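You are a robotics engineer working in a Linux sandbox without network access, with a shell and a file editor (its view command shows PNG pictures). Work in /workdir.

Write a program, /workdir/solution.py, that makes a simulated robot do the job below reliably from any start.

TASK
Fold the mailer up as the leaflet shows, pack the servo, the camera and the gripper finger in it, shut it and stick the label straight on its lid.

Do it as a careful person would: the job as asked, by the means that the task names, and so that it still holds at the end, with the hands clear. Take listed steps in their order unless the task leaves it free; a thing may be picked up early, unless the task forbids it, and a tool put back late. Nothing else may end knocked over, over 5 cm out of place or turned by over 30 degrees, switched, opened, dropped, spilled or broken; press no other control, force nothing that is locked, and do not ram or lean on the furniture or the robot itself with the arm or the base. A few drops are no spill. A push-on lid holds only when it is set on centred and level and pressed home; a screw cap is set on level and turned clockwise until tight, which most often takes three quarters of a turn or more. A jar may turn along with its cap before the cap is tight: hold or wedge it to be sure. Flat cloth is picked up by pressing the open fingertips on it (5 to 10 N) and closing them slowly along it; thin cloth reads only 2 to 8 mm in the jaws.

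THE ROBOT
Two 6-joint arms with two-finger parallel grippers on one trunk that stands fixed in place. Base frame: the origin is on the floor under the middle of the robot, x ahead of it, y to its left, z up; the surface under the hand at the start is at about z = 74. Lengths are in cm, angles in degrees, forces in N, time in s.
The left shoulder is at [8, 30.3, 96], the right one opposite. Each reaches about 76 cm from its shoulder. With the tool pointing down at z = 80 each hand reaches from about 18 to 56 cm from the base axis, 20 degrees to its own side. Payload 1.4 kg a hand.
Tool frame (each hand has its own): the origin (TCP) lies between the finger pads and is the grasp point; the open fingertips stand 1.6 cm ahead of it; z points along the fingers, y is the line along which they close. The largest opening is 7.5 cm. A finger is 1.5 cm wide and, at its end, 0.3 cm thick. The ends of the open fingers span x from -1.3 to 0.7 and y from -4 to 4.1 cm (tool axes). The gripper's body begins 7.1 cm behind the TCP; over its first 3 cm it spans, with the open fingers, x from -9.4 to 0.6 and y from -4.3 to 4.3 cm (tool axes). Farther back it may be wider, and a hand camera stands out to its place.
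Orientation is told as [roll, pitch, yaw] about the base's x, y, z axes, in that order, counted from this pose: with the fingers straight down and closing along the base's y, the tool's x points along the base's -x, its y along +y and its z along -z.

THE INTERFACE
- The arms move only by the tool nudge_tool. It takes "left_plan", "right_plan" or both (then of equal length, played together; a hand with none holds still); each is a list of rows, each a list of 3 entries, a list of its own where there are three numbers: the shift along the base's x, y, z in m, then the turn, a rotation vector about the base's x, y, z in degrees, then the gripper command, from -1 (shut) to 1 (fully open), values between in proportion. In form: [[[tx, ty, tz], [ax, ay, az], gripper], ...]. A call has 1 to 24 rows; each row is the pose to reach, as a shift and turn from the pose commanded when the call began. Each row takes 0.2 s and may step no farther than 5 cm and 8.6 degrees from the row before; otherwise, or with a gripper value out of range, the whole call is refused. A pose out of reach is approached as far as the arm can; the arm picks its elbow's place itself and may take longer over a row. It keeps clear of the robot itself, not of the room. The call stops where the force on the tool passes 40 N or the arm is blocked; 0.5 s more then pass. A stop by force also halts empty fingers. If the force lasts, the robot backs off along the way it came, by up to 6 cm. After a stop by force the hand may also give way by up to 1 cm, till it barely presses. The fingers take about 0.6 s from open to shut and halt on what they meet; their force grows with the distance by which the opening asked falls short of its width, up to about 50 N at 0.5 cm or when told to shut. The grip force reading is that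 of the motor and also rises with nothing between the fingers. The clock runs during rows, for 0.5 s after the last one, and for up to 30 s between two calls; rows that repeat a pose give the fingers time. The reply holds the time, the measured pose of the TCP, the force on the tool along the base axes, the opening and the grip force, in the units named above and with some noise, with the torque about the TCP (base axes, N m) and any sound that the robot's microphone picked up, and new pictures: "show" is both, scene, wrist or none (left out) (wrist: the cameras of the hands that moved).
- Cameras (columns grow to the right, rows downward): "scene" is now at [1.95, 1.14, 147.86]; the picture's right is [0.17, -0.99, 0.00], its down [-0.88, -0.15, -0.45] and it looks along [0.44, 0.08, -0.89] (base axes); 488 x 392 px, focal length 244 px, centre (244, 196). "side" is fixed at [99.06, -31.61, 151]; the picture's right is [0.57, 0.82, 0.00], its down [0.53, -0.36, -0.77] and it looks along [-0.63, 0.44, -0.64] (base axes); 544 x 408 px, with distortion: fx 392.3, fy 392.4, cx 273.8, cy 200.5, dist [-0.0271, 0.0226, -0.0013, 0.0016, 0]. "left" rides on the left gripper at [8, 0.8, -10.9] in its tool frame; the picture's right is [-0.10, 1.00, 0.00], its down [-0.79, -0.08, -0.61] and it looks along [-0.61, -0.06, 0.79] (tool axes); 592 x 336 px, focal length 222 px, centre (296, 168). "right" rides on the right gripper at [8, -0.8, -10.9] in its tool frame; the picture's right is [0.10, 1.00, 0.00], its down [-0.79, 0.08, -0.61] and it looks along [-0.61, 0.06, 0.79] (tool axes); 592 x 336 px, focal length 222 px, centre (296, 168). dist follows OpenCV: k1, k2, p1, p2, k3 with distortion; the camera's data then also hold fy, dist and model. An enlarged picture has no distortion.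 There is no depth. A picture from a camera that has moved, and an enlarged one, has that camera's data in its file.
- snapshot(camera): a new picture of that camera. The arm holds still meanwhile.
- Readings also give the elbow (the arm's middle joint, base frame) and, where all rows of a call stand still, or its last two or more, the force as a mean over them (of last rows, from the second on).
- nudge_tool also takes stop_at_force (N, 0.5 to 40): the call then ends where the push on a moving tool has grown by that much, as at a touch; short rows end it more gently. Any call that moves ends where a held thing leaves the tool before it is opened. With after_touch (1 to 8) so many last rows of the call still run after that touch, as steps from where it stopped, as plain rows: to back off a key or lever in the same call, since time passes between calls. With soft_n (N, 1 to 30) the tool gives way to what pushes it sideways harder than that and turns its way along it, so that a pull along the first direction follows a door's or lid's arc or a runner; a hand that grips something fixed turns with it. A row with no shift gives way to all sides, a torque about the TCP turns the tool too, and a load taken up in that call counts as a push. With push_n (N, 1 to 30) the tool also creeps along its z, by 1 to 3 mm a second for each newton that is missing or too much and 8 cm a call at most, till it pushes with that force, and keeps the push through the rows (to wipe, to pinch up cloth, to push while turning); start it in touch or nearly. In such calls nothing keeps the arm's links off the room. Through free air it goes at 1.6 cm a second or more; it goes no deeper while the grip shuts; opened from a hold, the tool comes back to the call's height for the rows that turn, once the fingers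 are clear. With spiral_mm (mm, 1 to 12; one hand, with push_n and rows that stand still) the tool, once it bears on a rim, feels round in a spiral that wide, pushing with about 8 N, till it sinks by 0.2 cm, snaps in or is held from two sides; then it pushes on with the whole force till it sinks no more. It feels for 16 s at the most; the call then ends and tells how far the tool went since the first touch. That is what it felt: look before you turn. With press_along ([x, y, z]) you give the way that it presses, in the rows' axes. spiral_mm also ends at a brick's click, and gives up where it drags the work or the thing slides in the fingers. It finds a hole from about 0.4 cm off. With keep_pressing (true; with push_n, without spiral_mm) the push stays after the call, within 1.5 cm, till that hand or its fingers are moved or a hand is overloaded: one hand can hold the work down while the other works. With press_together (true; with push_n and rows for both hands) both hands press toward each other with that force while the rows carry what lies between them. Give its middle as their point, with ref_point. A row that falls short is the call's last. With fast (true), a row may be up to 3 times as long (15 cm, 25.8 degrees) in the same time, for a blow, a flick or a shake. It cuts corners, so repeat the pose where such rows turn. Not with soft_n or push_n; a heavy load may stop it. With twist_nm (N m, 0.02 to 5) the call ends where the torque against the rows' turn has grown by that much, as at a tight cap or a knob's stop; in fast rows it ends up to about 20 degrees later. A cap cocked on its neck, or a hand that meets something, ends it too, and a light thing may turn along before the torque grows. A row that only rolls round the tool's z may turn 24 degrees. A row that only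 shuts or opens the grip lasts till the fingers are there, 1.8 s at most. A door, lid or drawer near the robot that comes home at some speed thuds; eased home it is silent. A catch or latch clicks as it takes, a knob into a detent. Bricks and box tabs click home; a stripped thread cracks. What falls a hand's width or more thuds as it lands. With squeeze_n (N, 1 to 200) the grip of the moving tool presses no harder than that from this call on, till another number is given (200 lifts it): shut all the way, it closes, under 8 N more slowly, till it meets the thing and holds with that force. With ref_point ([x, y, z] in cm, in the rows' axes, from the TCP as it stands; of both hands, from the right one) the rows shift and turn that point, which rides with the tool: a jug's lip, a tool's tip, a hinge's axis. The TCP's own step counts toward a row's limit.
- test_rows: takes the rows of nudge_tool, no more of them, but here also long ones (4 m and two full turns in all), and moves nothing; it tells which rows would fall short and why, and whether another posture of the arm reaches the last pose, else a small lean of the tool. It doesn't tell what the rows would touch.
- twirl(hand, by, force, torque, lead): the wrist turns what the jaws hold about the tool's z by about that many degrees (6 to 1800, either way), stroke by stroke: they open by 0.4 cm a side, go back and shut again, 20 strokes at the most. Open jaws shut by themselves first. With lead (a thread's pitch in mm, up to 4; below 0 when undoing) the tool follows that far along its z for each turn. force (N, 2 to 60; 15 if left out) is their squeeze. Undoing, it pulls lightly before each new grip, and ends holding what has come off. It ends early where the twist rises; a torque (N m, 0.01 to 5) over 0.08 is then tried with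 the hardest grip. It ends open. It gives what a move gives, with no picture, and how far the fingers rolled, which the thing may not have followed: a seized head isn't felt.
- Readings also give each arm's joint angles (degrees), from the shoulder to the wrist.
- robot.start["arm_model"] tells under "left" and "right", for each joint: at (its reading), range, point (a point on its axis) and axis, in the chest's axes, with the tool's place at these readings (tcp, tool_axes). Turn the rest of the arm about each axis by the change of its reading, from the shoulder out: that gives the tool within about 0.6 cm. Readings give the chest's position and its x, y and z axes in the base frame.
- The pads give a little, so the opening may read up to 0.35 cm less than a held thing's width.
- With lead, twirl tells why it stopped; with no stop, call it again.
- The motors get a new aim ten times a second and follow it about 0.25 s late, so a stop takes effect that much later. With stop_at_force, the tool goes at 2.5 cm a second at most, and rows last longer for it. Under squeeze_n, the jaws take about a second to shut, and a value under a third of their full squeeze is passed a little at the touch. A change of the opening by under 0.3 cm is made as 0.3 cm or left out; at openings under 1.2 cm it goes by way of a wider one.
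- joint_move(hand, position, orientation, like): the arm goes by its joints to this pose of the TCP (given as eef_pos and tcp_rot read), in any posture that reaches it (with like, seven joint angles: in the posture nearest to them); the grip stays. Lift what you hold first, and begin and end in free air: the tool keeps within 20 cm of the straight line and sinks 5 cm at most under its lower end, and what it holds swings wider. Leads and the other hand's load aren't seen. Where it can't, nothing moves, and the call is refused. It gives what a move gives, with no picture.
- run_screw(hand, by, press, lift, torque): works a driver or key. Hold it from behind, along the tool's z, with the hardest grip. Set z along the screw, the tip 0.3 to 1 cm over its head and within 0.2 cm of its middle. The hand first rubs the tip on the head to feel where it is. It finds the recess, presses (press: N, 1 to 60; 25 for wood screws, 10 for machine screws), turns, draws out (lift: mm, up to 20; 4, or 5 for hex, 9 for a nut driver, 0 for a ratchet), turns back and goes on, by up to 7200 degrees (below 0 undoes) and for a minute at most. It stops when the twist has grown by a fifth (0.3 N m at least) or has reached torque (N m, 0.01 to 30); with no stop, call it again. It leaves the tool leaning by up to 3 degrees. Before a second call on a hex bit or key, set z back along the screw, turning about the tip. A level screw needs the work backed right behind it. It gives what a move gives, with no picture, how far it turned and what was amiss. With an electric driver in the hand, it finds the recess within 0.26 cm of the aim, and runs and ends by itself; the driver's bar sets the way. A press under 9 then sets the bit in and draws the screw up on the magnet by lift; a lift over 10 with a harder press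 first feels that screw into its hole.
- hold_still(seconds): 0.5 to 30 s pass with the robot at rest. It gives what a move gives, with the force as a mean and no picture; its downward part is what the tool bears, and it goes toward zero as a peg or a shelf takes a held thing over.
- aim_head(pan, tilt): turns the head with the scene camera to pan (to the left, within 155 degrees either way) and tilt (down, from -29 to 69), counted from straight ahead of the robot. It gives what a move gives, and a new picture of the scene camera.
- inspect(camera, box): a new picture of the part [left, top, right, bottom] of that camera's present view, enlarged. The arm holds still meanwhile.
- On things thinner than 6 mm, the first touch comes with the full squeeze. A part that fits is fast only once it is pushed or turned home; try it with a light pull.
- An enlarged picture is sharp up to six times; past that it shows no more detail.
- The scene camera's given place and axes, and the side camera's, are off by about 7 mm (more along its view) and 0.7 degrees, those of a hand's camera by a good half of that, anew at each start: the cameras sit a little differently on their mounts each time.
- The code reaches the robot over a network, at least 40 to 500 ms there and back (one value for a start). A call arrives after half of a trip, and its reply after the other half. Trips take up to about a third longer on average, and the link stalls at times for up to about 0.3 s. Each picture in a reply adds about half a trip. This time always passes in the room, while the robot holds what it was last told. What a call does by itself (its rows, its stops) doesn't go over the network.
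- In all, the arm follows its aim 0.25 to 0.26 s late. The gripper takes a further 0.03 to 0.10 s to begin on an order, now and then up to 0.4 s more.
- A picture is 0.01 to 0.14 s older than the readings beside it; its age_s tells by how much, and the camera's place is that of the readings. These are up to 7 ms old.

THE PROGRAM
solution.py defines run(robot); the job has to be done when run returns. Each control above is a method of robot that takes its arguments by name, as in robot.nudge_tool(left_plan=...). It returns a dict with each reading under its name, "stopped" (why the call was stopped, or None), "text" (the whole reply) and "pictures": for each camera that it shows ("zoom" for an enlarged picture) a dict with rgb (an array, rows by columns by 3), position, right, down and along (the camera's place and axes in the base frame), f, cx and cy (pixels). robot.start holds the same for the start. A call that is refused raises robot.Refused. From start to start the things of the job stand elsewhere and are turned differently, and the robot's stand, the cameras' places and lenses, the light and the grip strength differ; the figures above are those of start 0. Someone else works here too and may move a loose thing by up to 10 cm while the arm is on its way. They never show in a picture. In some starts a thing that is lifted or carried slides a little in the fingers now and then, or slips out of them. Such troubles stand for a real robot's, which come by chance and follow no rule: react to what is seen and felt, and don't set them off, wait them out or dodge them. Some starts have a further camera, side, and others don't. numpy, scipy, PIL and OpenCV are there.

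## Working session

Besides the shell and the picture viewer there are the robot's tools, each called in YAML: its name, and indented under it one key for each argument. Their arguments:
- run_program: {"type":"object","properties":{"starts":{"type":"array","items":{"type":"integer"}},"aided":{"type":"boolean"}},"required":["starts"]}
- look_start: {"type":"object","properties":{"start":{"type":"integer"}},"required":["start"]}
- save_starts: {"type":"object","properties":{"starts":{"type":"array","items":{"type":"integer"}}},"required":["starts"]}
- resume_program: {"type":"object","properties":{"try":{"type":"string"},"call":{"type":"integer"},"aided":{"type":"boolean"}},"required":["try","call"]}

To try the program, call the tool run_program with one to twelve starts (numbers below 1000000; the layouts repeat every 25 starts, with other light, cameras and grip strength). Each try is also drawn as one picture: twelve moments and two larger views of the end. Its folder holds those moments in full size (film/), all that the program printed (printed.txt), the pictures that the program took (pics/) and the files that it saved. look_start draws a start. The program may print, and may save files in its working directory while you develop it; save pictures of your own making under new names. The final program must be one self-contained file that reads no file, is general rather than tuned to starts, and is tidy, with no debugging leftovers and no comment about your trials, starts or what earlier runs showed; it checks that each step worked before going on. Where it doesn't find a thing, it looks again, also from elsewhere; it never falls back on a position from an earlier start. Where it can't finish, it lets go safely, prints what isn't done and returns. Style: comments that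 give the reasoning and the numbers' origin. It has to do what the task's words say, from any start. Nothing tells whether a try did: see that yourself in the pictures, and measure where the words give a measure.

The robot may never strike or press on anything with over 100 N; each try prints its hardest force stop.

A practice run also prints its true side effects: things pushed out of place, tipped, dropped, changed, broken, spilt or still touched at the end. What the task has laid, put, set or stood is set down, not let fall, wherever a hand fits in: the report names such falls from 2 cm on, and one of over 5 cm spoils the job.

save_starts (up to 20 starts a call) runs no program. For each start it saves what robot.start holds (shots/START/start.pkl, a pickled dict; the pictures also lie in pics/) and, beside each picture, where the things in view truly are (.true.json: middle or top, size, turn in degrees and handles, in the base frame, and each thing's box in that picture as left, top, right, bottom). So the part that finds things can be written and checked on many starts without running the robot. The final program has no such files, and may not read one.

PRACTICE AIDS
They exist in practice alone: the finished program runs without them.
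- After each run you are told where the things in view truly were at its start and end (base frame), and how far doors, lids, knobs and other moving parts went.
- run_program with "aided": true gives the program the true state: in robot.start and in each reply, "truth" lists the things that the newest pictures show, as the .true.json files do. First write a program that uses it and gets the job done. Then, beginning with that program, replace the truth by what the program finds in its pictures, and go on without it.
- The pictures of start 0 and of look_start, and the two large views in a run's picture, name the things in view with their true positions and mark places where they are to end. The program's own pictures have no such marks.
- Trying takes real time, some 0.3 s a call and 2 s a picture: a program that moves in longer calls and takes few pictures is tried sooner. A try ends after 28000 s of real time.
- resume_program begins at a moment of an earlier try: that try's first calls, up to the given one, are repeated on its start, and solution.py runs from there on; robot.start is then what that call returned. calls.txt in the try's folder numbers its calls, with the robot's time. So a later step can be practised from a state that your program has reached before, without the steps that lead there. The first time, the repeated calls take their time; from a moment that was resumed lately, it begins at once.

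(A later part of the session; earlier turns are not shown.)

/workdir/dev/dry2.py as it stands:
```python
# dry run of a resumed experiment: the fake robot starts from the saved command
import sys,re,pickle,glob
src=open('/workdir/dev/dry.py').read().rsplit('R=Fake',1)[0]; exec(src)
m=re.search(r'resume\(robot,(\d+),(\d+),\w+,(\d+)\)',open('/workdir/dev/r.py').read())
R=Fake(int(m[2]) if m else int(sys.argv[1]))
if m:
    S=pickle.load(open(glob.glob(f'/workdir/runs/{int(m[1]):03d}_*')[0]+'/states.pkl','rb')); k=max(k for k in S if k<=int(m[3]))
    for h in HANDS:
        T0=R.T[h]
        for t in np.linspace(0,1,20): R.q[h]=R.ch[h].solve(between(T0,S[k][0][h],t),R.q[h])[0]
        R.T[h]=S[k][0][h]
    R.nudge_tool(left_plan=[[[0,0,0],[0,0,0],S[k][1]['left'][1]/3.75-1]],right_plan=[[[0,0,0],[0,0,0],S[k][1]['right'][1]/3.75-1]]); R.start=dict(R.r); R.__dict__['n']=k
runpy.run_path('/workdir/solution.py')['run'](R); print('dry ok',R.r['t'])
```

View /workdir/dev/t.png

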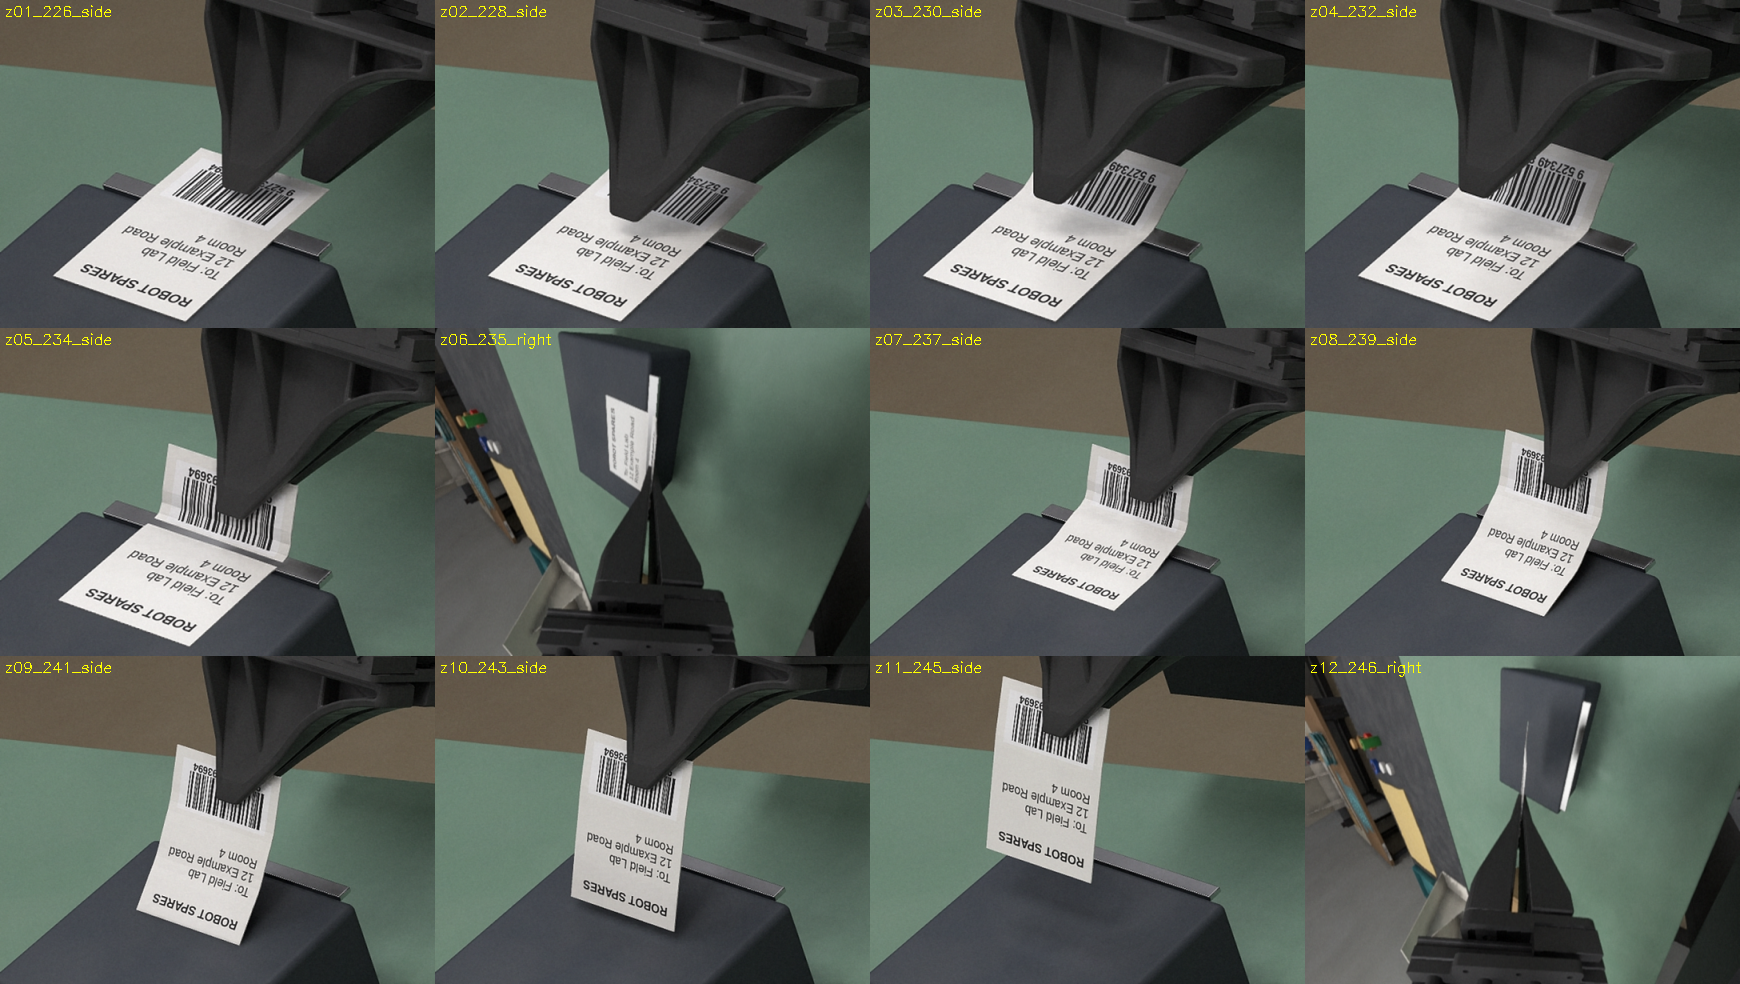

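```bash
cd /workdir; ls dev; wc -l dev/*.py; cat dev/mk.sh dev/last.sh; cat dev/r.py
```

```text
a1.py
a2.py
base.py
bot0.py
bot1.py
bot2.py
cal9.pkl
clear.py
coll.pkl
dry.py
dry2.py
e1.py
e10.py
e11.py
e12.py
e13.py
e14.py
e15.py
e16.py
e17.py
e18.py
e19.py
e2.py
e20.py
e3.py
e4.py
e5.py
e6.py
e7.py
e8.py
e9.py
fit0.py
hand.py
kin.py
last.sh
leaf.png
ls_truth.py
mk.sh
model.py
r.py
s1.py
sheet_a.png
sheet_b.png
st.py
st_old1.py
st_old2.py
t.png
top.py
vis.py
    20 dev/a1.py
    35 dev/a2.py
    89 dev/base.py
    62 dev/bot0.py
   122 dev/bot1.py
   173 dev/bot2.py
    31 dev/clear.py
    33 dev/dry.py
    13 dev/dry2.py
    30 dev/e1.py
    24 dev/e10.py
    18 dev/e11.py
    19 dev/e12.py
    22 dev/e13.py
    18 dev/e14.py
    21 dev/e15.py
    21 dev/e16.py
    24 dev/e17.py
    25 dev/e18.py
    22 dev/e19.py
    20 dev/e2.py
    20 dev/e20.py
    18 dev/e3.py
    25 dev/e4.py
    23 dev/e5.py
    26 dev/e6.py
    25 dev/e7.py
    22 dev/e8.py
    18 dev/e9.py
    56 dev/fit0.py
    35 dev/hand.py
     9 dev/kin.py
    11 dev/ls_truth.py
    22 dev/model.py
    18 dev/r.py
    38 dev/s1.py
   203 dev/st.py
   135 dev/st_old1.py
   203 dev/st_old2.py
     9 dev/top.py
    27 dev/vis.py
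  1785 total
#!/bin/bash
cd /workdir/dev; cat base.py model.py bot2.py st.py r.py > ../solution.py; [ -n "$1" ] && python3 dry2.py $1
#!/bin/bash
# usage: last.sh [cols] [scale]
d=$(ls -d /workdir/runs/* | tail -1); echo $d; date; cut -c1-230 $d/log.txt
cd /workdir/dev; python3 -c "
from vis import *
import glob,os
f=sorted(glob.glob('$d/z*.png'))
if f: sheet(f,${1:-4},'t.png',${2:-0.8},[os.path.basename(x)[:-4] for x in f])"
def lab(b): 
    t=b.truth.get('label'); log('   label',{k:v for k,v in t.items() if k not in('name','box')} if t else None)
def run(robot):
    b=resume(robot,57,9,OFFS,222); b.mute='F B Lo Ro Lt Rt Li Ri Lfe Rfe Lbe Rbe lid Lw Rw'.split()
    b.sync(); L=pose([33,-38.2,81.55],turn(Z,-105)); h='right'
    M=b.M; b.M=L
    near=33; R=lean(h,0,near,90); n=vec(0,cos(near),sin(near))
    def low(v,z,gap): return b.at(vec(0,v,z)+gap/2*n,R,gap)
    def pic(): b.zoom('side',[0,-2,1],16); lab(b)
    b.go(right=[b.at([-12,-4,12],lean(h,10,25,80),4),low(-5.5,5,4)]); b.show('over',[h])
    b.go(right=low(-5.2,-1.2,4)); b.go(right=low(-5.2,-1.2,4),servo=0.8); b.show('before',[h]); pic()
    b.go(right=low(-3.3,-1.2,4),step=0.5,servo=0.6); b.show('under',[h]); pic()
    b.go(right=low(-3.1,-0.3,4),step=0.3,servo=0.6); b.show('lift',[h]); pic()
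    b.go(right=low(-2.6,0.4,4),step=0.3,servo=0.6); b.show('lift',[h]); pic()
    b.go(right=[low(-2.5,0.4,g) for g in (3.3,2.6,2,1.4,0.8,0)],hold=2,servo=0.3); b.show('pinch',[h]); pic(); b.snap('right')
    for v,z in ((-2.2,1.5),(-1.3,3),(-0.3,4.5),(0.5,6),(0.5,9)):
        b.go(right=low(v,z,0),step=0.5); b.show('peel',[h]); b.zoom('side',[0,0,3],20); lab(b)
    b.snap('right')
```

```bash
cd /workdir; cat dev/base.py dev/model.py dev/bot2.py
```

```text
import numpy as np
import cv2
from scipy.spatial.transform import Rotation
from scipy.optimize import least_squares

HANDS = ('left', 'right')
DOWN = np.diag([-1.0, 1.0, -1.0])


def vec(*a):
    return np.array(a, float)


def unit(v):
    v = np.asarray(v, float)
    return v / np.linalg.norm(v)


def turn(axis, degrees):
    return cv2.Rodrigues(unit(axis) * np.radians(degrees))[0]


def rotvec(R):
    return np.degrees(Rotation.from_matrix(R).as_rotvec())


def from_rotvec(v):
    return cv2.Rodrigues(np.radians(np.asarray(v, float)))[0]


def from_rpy(rpy):
    return Rotation.from_euler('xyz', rpy, degrees=True).as_matrix() @ DOWN


def to_rpy(R):
    return Rotation.from_matrix(R @ DOWN).as_euler('xyz', degrees=True)


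def pose(p, R=np.eye(3)):
    T = np.eye(4)
    T[:3, :3], T[:3, 3] = R, p
    return T


def inv(T):
    return pose(-T[:3, :3].T @ T[:3, 3], T[:3, :3].T)


def apply(T, p):
    return np.asarray(p, float) @ T[:3, :3].T + T[:3, 3]


def between(A, B, s):
    return pose(A[:3, 3] + s * (B[:3, 3] - A[:3, 3]),
                from_rotvec(s * rotvec(B[:3, :3] @ A[:3, :3].T)) @ A[:3, :3])


class Chain:
    """The six turning joints of one arm, from robot.start['arm_model']."""

    def __init__(self, model, chest):
        use = [0, 1, 3, 4, 5, 6]
        self.at = np.array(model['at'])[use]
        self.range = np.array(model['range'])[use]
        self.point = np.array(model['point'])[use] + chest
        self.axis = np.array([unit(model['axis'][i]) for i in use])
        u, _, vt = np.linalg.svd(np.array(model['tool_axes']).T)
        self.tool = pose(np.array(model['tcp']) + chest, u @ vt)

    def forward(self, q):
        T = np.eye(4)
        points, axes = np.empty((6, 3)), np.empty((6, 3))
        for i in range(6):
            points[i], axes[i] = apply(T, self.point[i]), T[:3, :3] @ self.axis[i]
            R = cv2.Rodrigues(self.axis[i] * np.radians(q[i] - self.at[i]))[0]
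            T = T @ pose(self.point[i] - R @ self.point[i], R)
        return T @ self.tool, points, axes

    def solve(self, T, q, rounds=40):
        q = np.array(q, float)
        for _ in range(rounds):
            now, points, axes = self.forward(q)
            e = np.r_[T[:3, 3] - now[:3, 3], 15 * cv2.Rodrigues(T[:3, :3] @ now[:3, :3].T)[0].ravel()]
            if np.linalg.norm(e) < 0.005:
                break
            J = np.c_[np.cross(axes, now[:3, 3] - points), 15 * axes].T
            step = np.degrees(np.linalg.solve(J.T @ J + 0.5 * np.eye(6), J.T @ e))
            q = np.clip(q + step * min(1, 25 / np.abs(step).max()), *self.range.T)
        return q, np.linalg.norm(e)
def about(p,axis,deg):
    return pose(p)@pose([0,0,0],turn(axis,deg))@pose(-np.array(p,float))
def panels():
    def rect(u0,u1,v0,v1): return [(u0,v0),(u1,v0),(u1,v1),(u0,v1)]
    P={'floor':(None,None,None,rect(-9.83,9.83,-6.15,6.15)),
       'F':('floor',(0,-6.15),(-1,0),[(-9.49,-12.97),(-1.1,-12.97),(-0.78,-12.2),(0,-11.87),(0.78,-12.2),(1.1,-12.97),(9.49,-12.97),(9.49,-6.15),(-9.49,-6.15)]),
       'B':('floor',(0,6.15),(1,0),rect(-9.49,9.49,6.15,12.95)),
       'lid':('B',(0,12.95),(1,0),rect(-8.72,8.72,12.95,24.89)),
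       'tuck':('lid',(0,24.89),(1,0),[(-8.22,24.89),(8.22,24.89),(8.22,28.8),(7.92,29.93),(7.1,30.75),(6,31.05),(-6,31.05),(-7.1,30.75),(-7.92,29.93),(-8.22,28.8)])}
    ear=[(9.49,6.45),(14.9,6.45),(15.28,6.85),(15.28,11.17),(12.75,12.52),(9.49,12.78)]
    wing=[(8.72,13.2),(10,13.45),(11.3,14.15),(12.4,15.05),(13.6,16.6),(14.6,18.2),(14.6,22.15),(8.72,24.2)]
    inner=[(17.31,-5.9),(24,-5.55),(24,-4.4),(24.25,-4.2),(24.25,-2.2),(24,-2),(24,2),(24.25,2.2),(24.25,4.2),(24,4.4),(24,5.55),(17.31,5.9)]
    for k,s in (('L',-1),('R',1)):
        for n,par,u,poly in (('fe','F',9.49,[(a,-c) for a,c in ear[::-1]]),('be','B',9.49,ear),('w','lid',8.72,wing),('o','floor',9.83,rect(9.83,16.64,-6.28,6.28)),('t',k+'o',16.64,rect(16.64,17.31,-5.9,5.9)),('i',k+'t',17.31,inner)):
            P[k+n]=(par,(s*u,0),(0,-s),[(s*a,c) for a,c in poly[::s]])
    return {k:(p,h,a,np.array(poly,float)) for k,(p,h,a,poly) in P.items()}
PANELS=panels()
def frames(A):
    T={}
    for k,(par,h,a,_) in PANELS.items():
        T[k]=np.eye(4) if par is None else T[par]@about([*h,0.14],[*a,0],A.get(k,0))
    return T
import json,pickle,sys,os
DRY=bool(os.environ.get('CLEAR'))
np.set_printoptions(suppress=True,linewidth=220,precision=2)
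LOGF=open('log.txt','w',buffering=1)
def log(*a): print(*a,file=LOGF)
def sv(name,p): cv2.imwrite(name+'.png',p['rgb'][:,:,::-1])
SHORT={'mailer front wall':'F','mailer back wall':'B','mailer lid':'lid','mailer tuck flap':'tuck'}
for sd in ('left','right'):
    for a,b_ in (('front ear','fe'),('back ear','be'),('outer wall','o'),('wall top','t'),('inner wall','i'),('lid wing','w')): SHORT[f'mailer {sd} {a}']=sd[0].upper()+b_
SG={'left':-1,'right':1}
OTHER={'left':'right','right':'left'}
U,V,Z=np.eye(3)
def sin(a): return np.sin(np.radians(a))
def cos(a): return np.cos(np.radians(a))
def tool(z,x=None,y=None):
    z=unit(z)
    if x is None: x=np.cross(y,z)
    x=unit(np.array(x)-z*(np.array(x)@z)); return np.c_[x,np.cross(z,x),z]
def lean(h,out=0,near=0,roll=0):
    """camera toward the robot at roll 0, outward at roll 90; wrist leans outward, then toward the robot"""
    s=SG[h]
    return turn(U,near)@turn(V,s*out)@turn(Z,s*roll)@tool(-Z,x=-V)
TIP=vec(0,0,1.6)
KP=vec(80,80,80,10,10,10)
PLAY=vec(0.21,0.65,0.42,0.3,0.38,0.36)
class Aim:
    def __init__(s,T,gap=None,F=(0,0,0),tip=TIP): s.T,s.gap,s.F,s.tip=T,gap,np.array(F,float),tip
class Bot:
    def __init__(s,robot,st,offs,state=None):
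        s.robot=robot; s.r=robot.start
        s.ch={h:Chain(st['arm_model'][h],np.array(st['chest position'])) for h in HANDS}
        s.cams=dict(st["pictures"]); s.offs=offs; s.st=st
        s.cmd={h:s.read(h) for h in HANDS}
        s.aim={h:Aim(s.true(h),s.r[h+'_finger_gap']) for h in HANDS}
        s.play={h:np.zeros(6) for h in HANDS}
        s.n=0; s.k=0; s.states={}; s.truth={}; s.A={}
        if state:
            s.cmd,aim,s.play,s.n,s.M,s.A=state; s.aim={h:Aim(*aim[h]) for h in HANDS}
    def read(s,h): return pose(s.r[h+'_eef_pos'],from_rpy(s.r[h+'_tcp_rot']))
    def q(s,h): return np.array(s.r[h+'_joint angles'])[[0,1,3,4,5,6]]
    def true(s,h):
        T=s.read(h); q,e=s.ch[h].solve(T,s.q(h)); return s.ch[h].forward(q+s.offs[h])[0]@inv(s.ch[h].forward(q)[0])@T
    def at(s,p,R,gap=None,F=(0,0,0),tip=TIP,M=None):
        M=s.M if M is None else M
        return Aim(M@pose(np.array(p,float)-R@tip,R),gap,M[:3,:3]@np.array(F,float),tip)
    def tip(s,h): return apply(inv(s.M)@s.true(h),s.aim[h].tip)
    def call(s,name,**k):
        r=getattr(s.robot,name)(**k); s.n+=1
        if 'left_eef_pos' in r: s.r=r
        s.truth={t['name']:t for t in r.get('truth',[])}
        for n,t in s.truth.items():
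            if n in SHORT: s.A[SHORT[n]]=t['now']
        s.last=r; s.heard=getattr(s,'heard','')+''.join(l for l in r['text'].split('\n') if l.startswith('heard'))
        extra=[l for l in r['text'].split('\n') if l and not l.startswith(('t:','left_','right_','chest','head','left joints allow','right joints allow','truth','taken','stops so')) and 'times; it has' not in l and 'Enlarged' not in l]
        if extra: log('   #',s.n,extra)
        return r
    def save(s):
        s.states[s.n]=(dict(s.cmd),{h:(a.T,a.gap,a.F,a.tip) for h,a in s.aim.items()},dict(s.play),s.n,s.M,dict(s.A)); pickle.dump(s.states,open('states.pkl','wb'))
    def command(s,h,T,F,tip,q0,play):
        q,e=s.ch[h].solve(T,q0)
        if e>0.1: raise RuntimeError(f'unreachable {h} {apply(inv(s.M)@T,TIP)} {q} {e:.2f}')
        now,pts,ax=s.ch[h].forward(q)
        dq=np.degrees(np.cross(ax,apply(T,tip)-pts)/100@F/KP)
        play=np.clip(play+(q-q0)/0.25,-1,1)
        return s.ch[h].forward(q-s.offs[h]+dq+PLAY*play)[0]@inv(now)@T,q,play
    def go(s,left=None,right=None,step=3.,ang=7.,hold=0,dF=2.,servo=0,**k):
        paths={h:p if isinstance(p,list) else [p] for h,p in (('left',left),('right',right)) if p is not None}
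        last={h:s.aim[h] for h in paths}; q={h:s.ch[h].solve(last[h].T,s.q(h))[0] for h in paths}; play=dict(s.play)
        rows={h:[] for h in paths}
        if not hasattr(s,'bias'): s.bias={h:np.zeros(3) for h in HANDS}
        for h in paths:
            e=apply(s.true(h),s.aim[h].tip)-apply(s.aim[h].T,s.aim[h].tip)
            s.bias[h]=np.clip(s.bias[h]-servo*e,-1.5,1.5) if servo and not DRY else np.zeros(3)
        for i in range(max(map(len,paths.values()))):
            to={h:p[min(i,len(p)-1)] for h,p in paths.items()}
            m=1
            for h,a in to.items():
                if a.gap is None: a.gap=last[h].gap
                if a.T is None: a.T=last[h].T
                d=max(np.linalg.norm(a.T[:3,3]-last[h].T[:3,3])/step,np.linalg.norm(rotvec(a.T[:3,:3]@last[h].T[:3,:3].T))/ang)
                m=max(m,int(np.ceil(d+np.linalg.norm(a.F-last[h].F)/dF*(0.3 if d>1 else 1)-1e-6)),int(np.ceil(np.linalg.norm(a.F-last[h].F)/dF)))
            for h,a in to.items():
                for j in range(1,m+1):
                    mid=Aim(between(last[h].T,a.T,j/m),a.gap,last[h].F+(a.F-last[h].F)*j/m,a.tip)
                    C,q[h],play[h]=s.command(h,mid.T,mid.F,mid.tip,q[h],play[h])
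                    rows[h].append((pose(s.bias[h])@C,mid,play[h]))
                last[h]=a
        if DRY and os.environ['CLEAR']=='2':
            import clear
            for h in rows:
                qq=s.q(h)
                for _,w,_ in rows[h][:-1:2]:
                    qq,_,o=clear.report(h,w.T,s.M,s.A,w.gap,qq,lim=0.6)
                    if o: print('     way',h[0],apply(inv(s.M)@w.T,TIP).round(1),o)
        for h in rows: rows[h]+=[rows[h][-1]]*hold
        slips=0
        while rows[next(iter(rows))]:
            i=0
            while i<len(rows[next(iter(rows))]):
                was={h:r[i-1][0] if i else s.cmd[h] for h,r in rows.items()}
                if any(np.linalg.norm(r[i][0][:3,3]-was[h][:3,3])>4.8 or np.linalg.norm(rotvec(r[i][0][:3,:3]@was[h][:3,:3].T))>8.4 for h,r in rows.items()):
                    for h,r in rows.items(): r.insert(i,(between(was[h],r[i][0],0.5),)+r[i][1:])
                else: i+=1
            plans={h+'_plan':[[((T[:3,3]-s.cmd[h][:3,3])/100).tolist(),rotvec(T[:3,:3]@s.cmd[h][:3,:3].T).tolist(),float(np.clip(w.gap/3.75-1,-1,1))] for T,w,_ in rows[h][:24]] for h in rows}
            r=s.call('nudge_tool',**plans,**k)
            if r['stopped'] and 'held thing left' in r['stopped'] and slips<5:
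                n=int(r['stopped'].split('row ')[1].split()[0]); slips+=1
                for h in rows: rows[h]=rows[h][n-1:]
                for h in HANDS:
                    if h not in rows: rows[h]=[(s.cmd[h],s.aim[h],s.play[h])]*len(rows[OTHER[h]])
                    s.cmd[h]=s.read(h)
                continue
            for h in rows: s.cmd[h],s.aim[h],s.play[h]=rows[h][:24][-1]; rows[h]=rows[h][24:]
            if r['stopped'] or 'out of reach' in r['text']:
                log('   stopped',r['stopped'])
                for h in rows: s.cmd[h]=s.read(h); s.aim[h]=Aim(s.true(h),s.aim[h].gap)
                s.save(); raise RuntimeError('stopped')
        s.save()
        return r
    def swing(s,h,a,hint=None):
        ch=s.ch[h]; q0=ch.solve(s.aim[h].T,s.q(h))[0]; q1,e=ch.solve(a.T,q0 if hint is None else hint,100)
        if e>0.1: raise RuntimeError(f'unreachable swing {q1} {e}')
        n=int(np.abs(q1-q0).max()/6)+1
        return [Aim(ch.forward(q0+(q1-q0)*i/n)[0],a.gap,tip=a.tip) for i in range(1,n)]+[a]
    def jaws(s,hold=0,**k):
        g={h:k.pop(h) for h in HANDS if h in k}
        return s.go(**{h:Aim(s.aim[h].T,v,s.aim[h].F,s.aim[h].tip) for h,v in g.items()},hold=hold,**k)
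    def angles(s):
        t=s.truth
        out=' '.join(f"{SHORT[k]}={t[k]['now']:g}" for k in SHORT if k in t and abs(t[k]['now'])>0.4 and SHORT[k] not in getattr(s,'mute',()))
        if 'mailer' in t: out+=f" M={t['mailer']['centre']},{t['mailer']['yaw']},{t['mailer']['tilt']}"
        return out
    def show(s,tag,hands=HANDS):
        o=''
        for h in hands:
            p=s.tip(h); e=p-apply(inv(s.M)@s.aim[h].T,s.aim[h].tip)
            o+=f" {h[0]}{p.round(1)} e{e.round(1)} F{(s.M[:3,:3].T@s.r[h+'_ft_force']).round(0)} g{s.r[h+'_finger_gap']:.2f}"
        log(s.n,tag,o,s.angles())
        if DRY:
            import clear,hand; P={}
            for h in HANDS: q,P[h],o=clear.report(h,s.aim[h].T,s.M,s.A,s.aim[h].gap,s.q(h),lim=0.8); (h in hands) and print(tag,h[0],o,q.round(0))
            d=hand.dist(P['left'],P['right'])
            if d[0]<2: print('   HANDS',d)
    def expect(s,**k):
        if DRY: s.A.update(k)
    def zoom(s,cam,p,size,name=None):
        P=s.cams[cam]
        d=apply(s.M,p)-P['position']; z=d@P['along']
        u=P['cx']+P['f']*(d@P['right'])/z; v=P['cy']+P['f']*(d@P['down'])/z; w=size/2*P['f']/z
        H,W=P['rgb'].shape[:2]; hh=w*H/W
        u=np.clip(u,w,W-w); v=np.clip(v,hh,H-hh)
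        r=s.call('inspect',camera=cam,box=[int(u-w),int(v-hh),int(u+w),int(v+hh)])
        s.k+=1; sv(f'z{s.k:02d}_{s.n}_{name or cam}',r['pictures']['zoom']); log(s.n,'pic',s.k,name,s.angles()); s.save()
        return r['pictures']['zoom']
    def snap(s,cam,name=None):
        r=s.call('snapshot',camera=cam); s.k+=1; sv(f'z{s.k:02d}_{s.n}_{name or cam}',r['pictures'][cam]); s.save()
    def sync(s):
        if 'mailer' in s.truth:
            t=s.truth['mailer']; c=np.array(t['centre']); yaw=t['yaw']; num=den=0
            for k,w in s.truth.items():
                if 'pivot' in w and k.endswith('outer wall'):
                    p=turn([0,0,1],-yaw)@(w['pivot']-c); num+=p[1]*p[0]; den+=p[0]**2
            if den: yaw+=np.clip(np.degrees(num/den),-.5,.5)
            s.M=pose([c[0],c[1],74.],turn([0,0,1],yaw))
def resume(robot,run,start,offs,call):
    import glob
    d=glob.glob(f'/workdir/runs/{run:03d}_*')[0]
    S=pickle.load(open(d+'/states.pkl','rb')); st=pickle.load(open(f'/workdir/shots/{start}/start.pkl','rb'))
    k=max(k for k in S if k<=call)
    b=Bot(robot,st,offs,S[k]); b.n=call; b.last=robot.start; b.truth={t['name']:t for t in robot.start.get('truth',[])}
    b.states={k:v for k,v in S.items() if k<=call}
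    return b
OFFS={'left':vec(0.82,-0.67,1.67,-2.29,1.29,0.36),'right':vec(-0.67,0.52,-0.3,0.51,-0.91,-4.87)}
```

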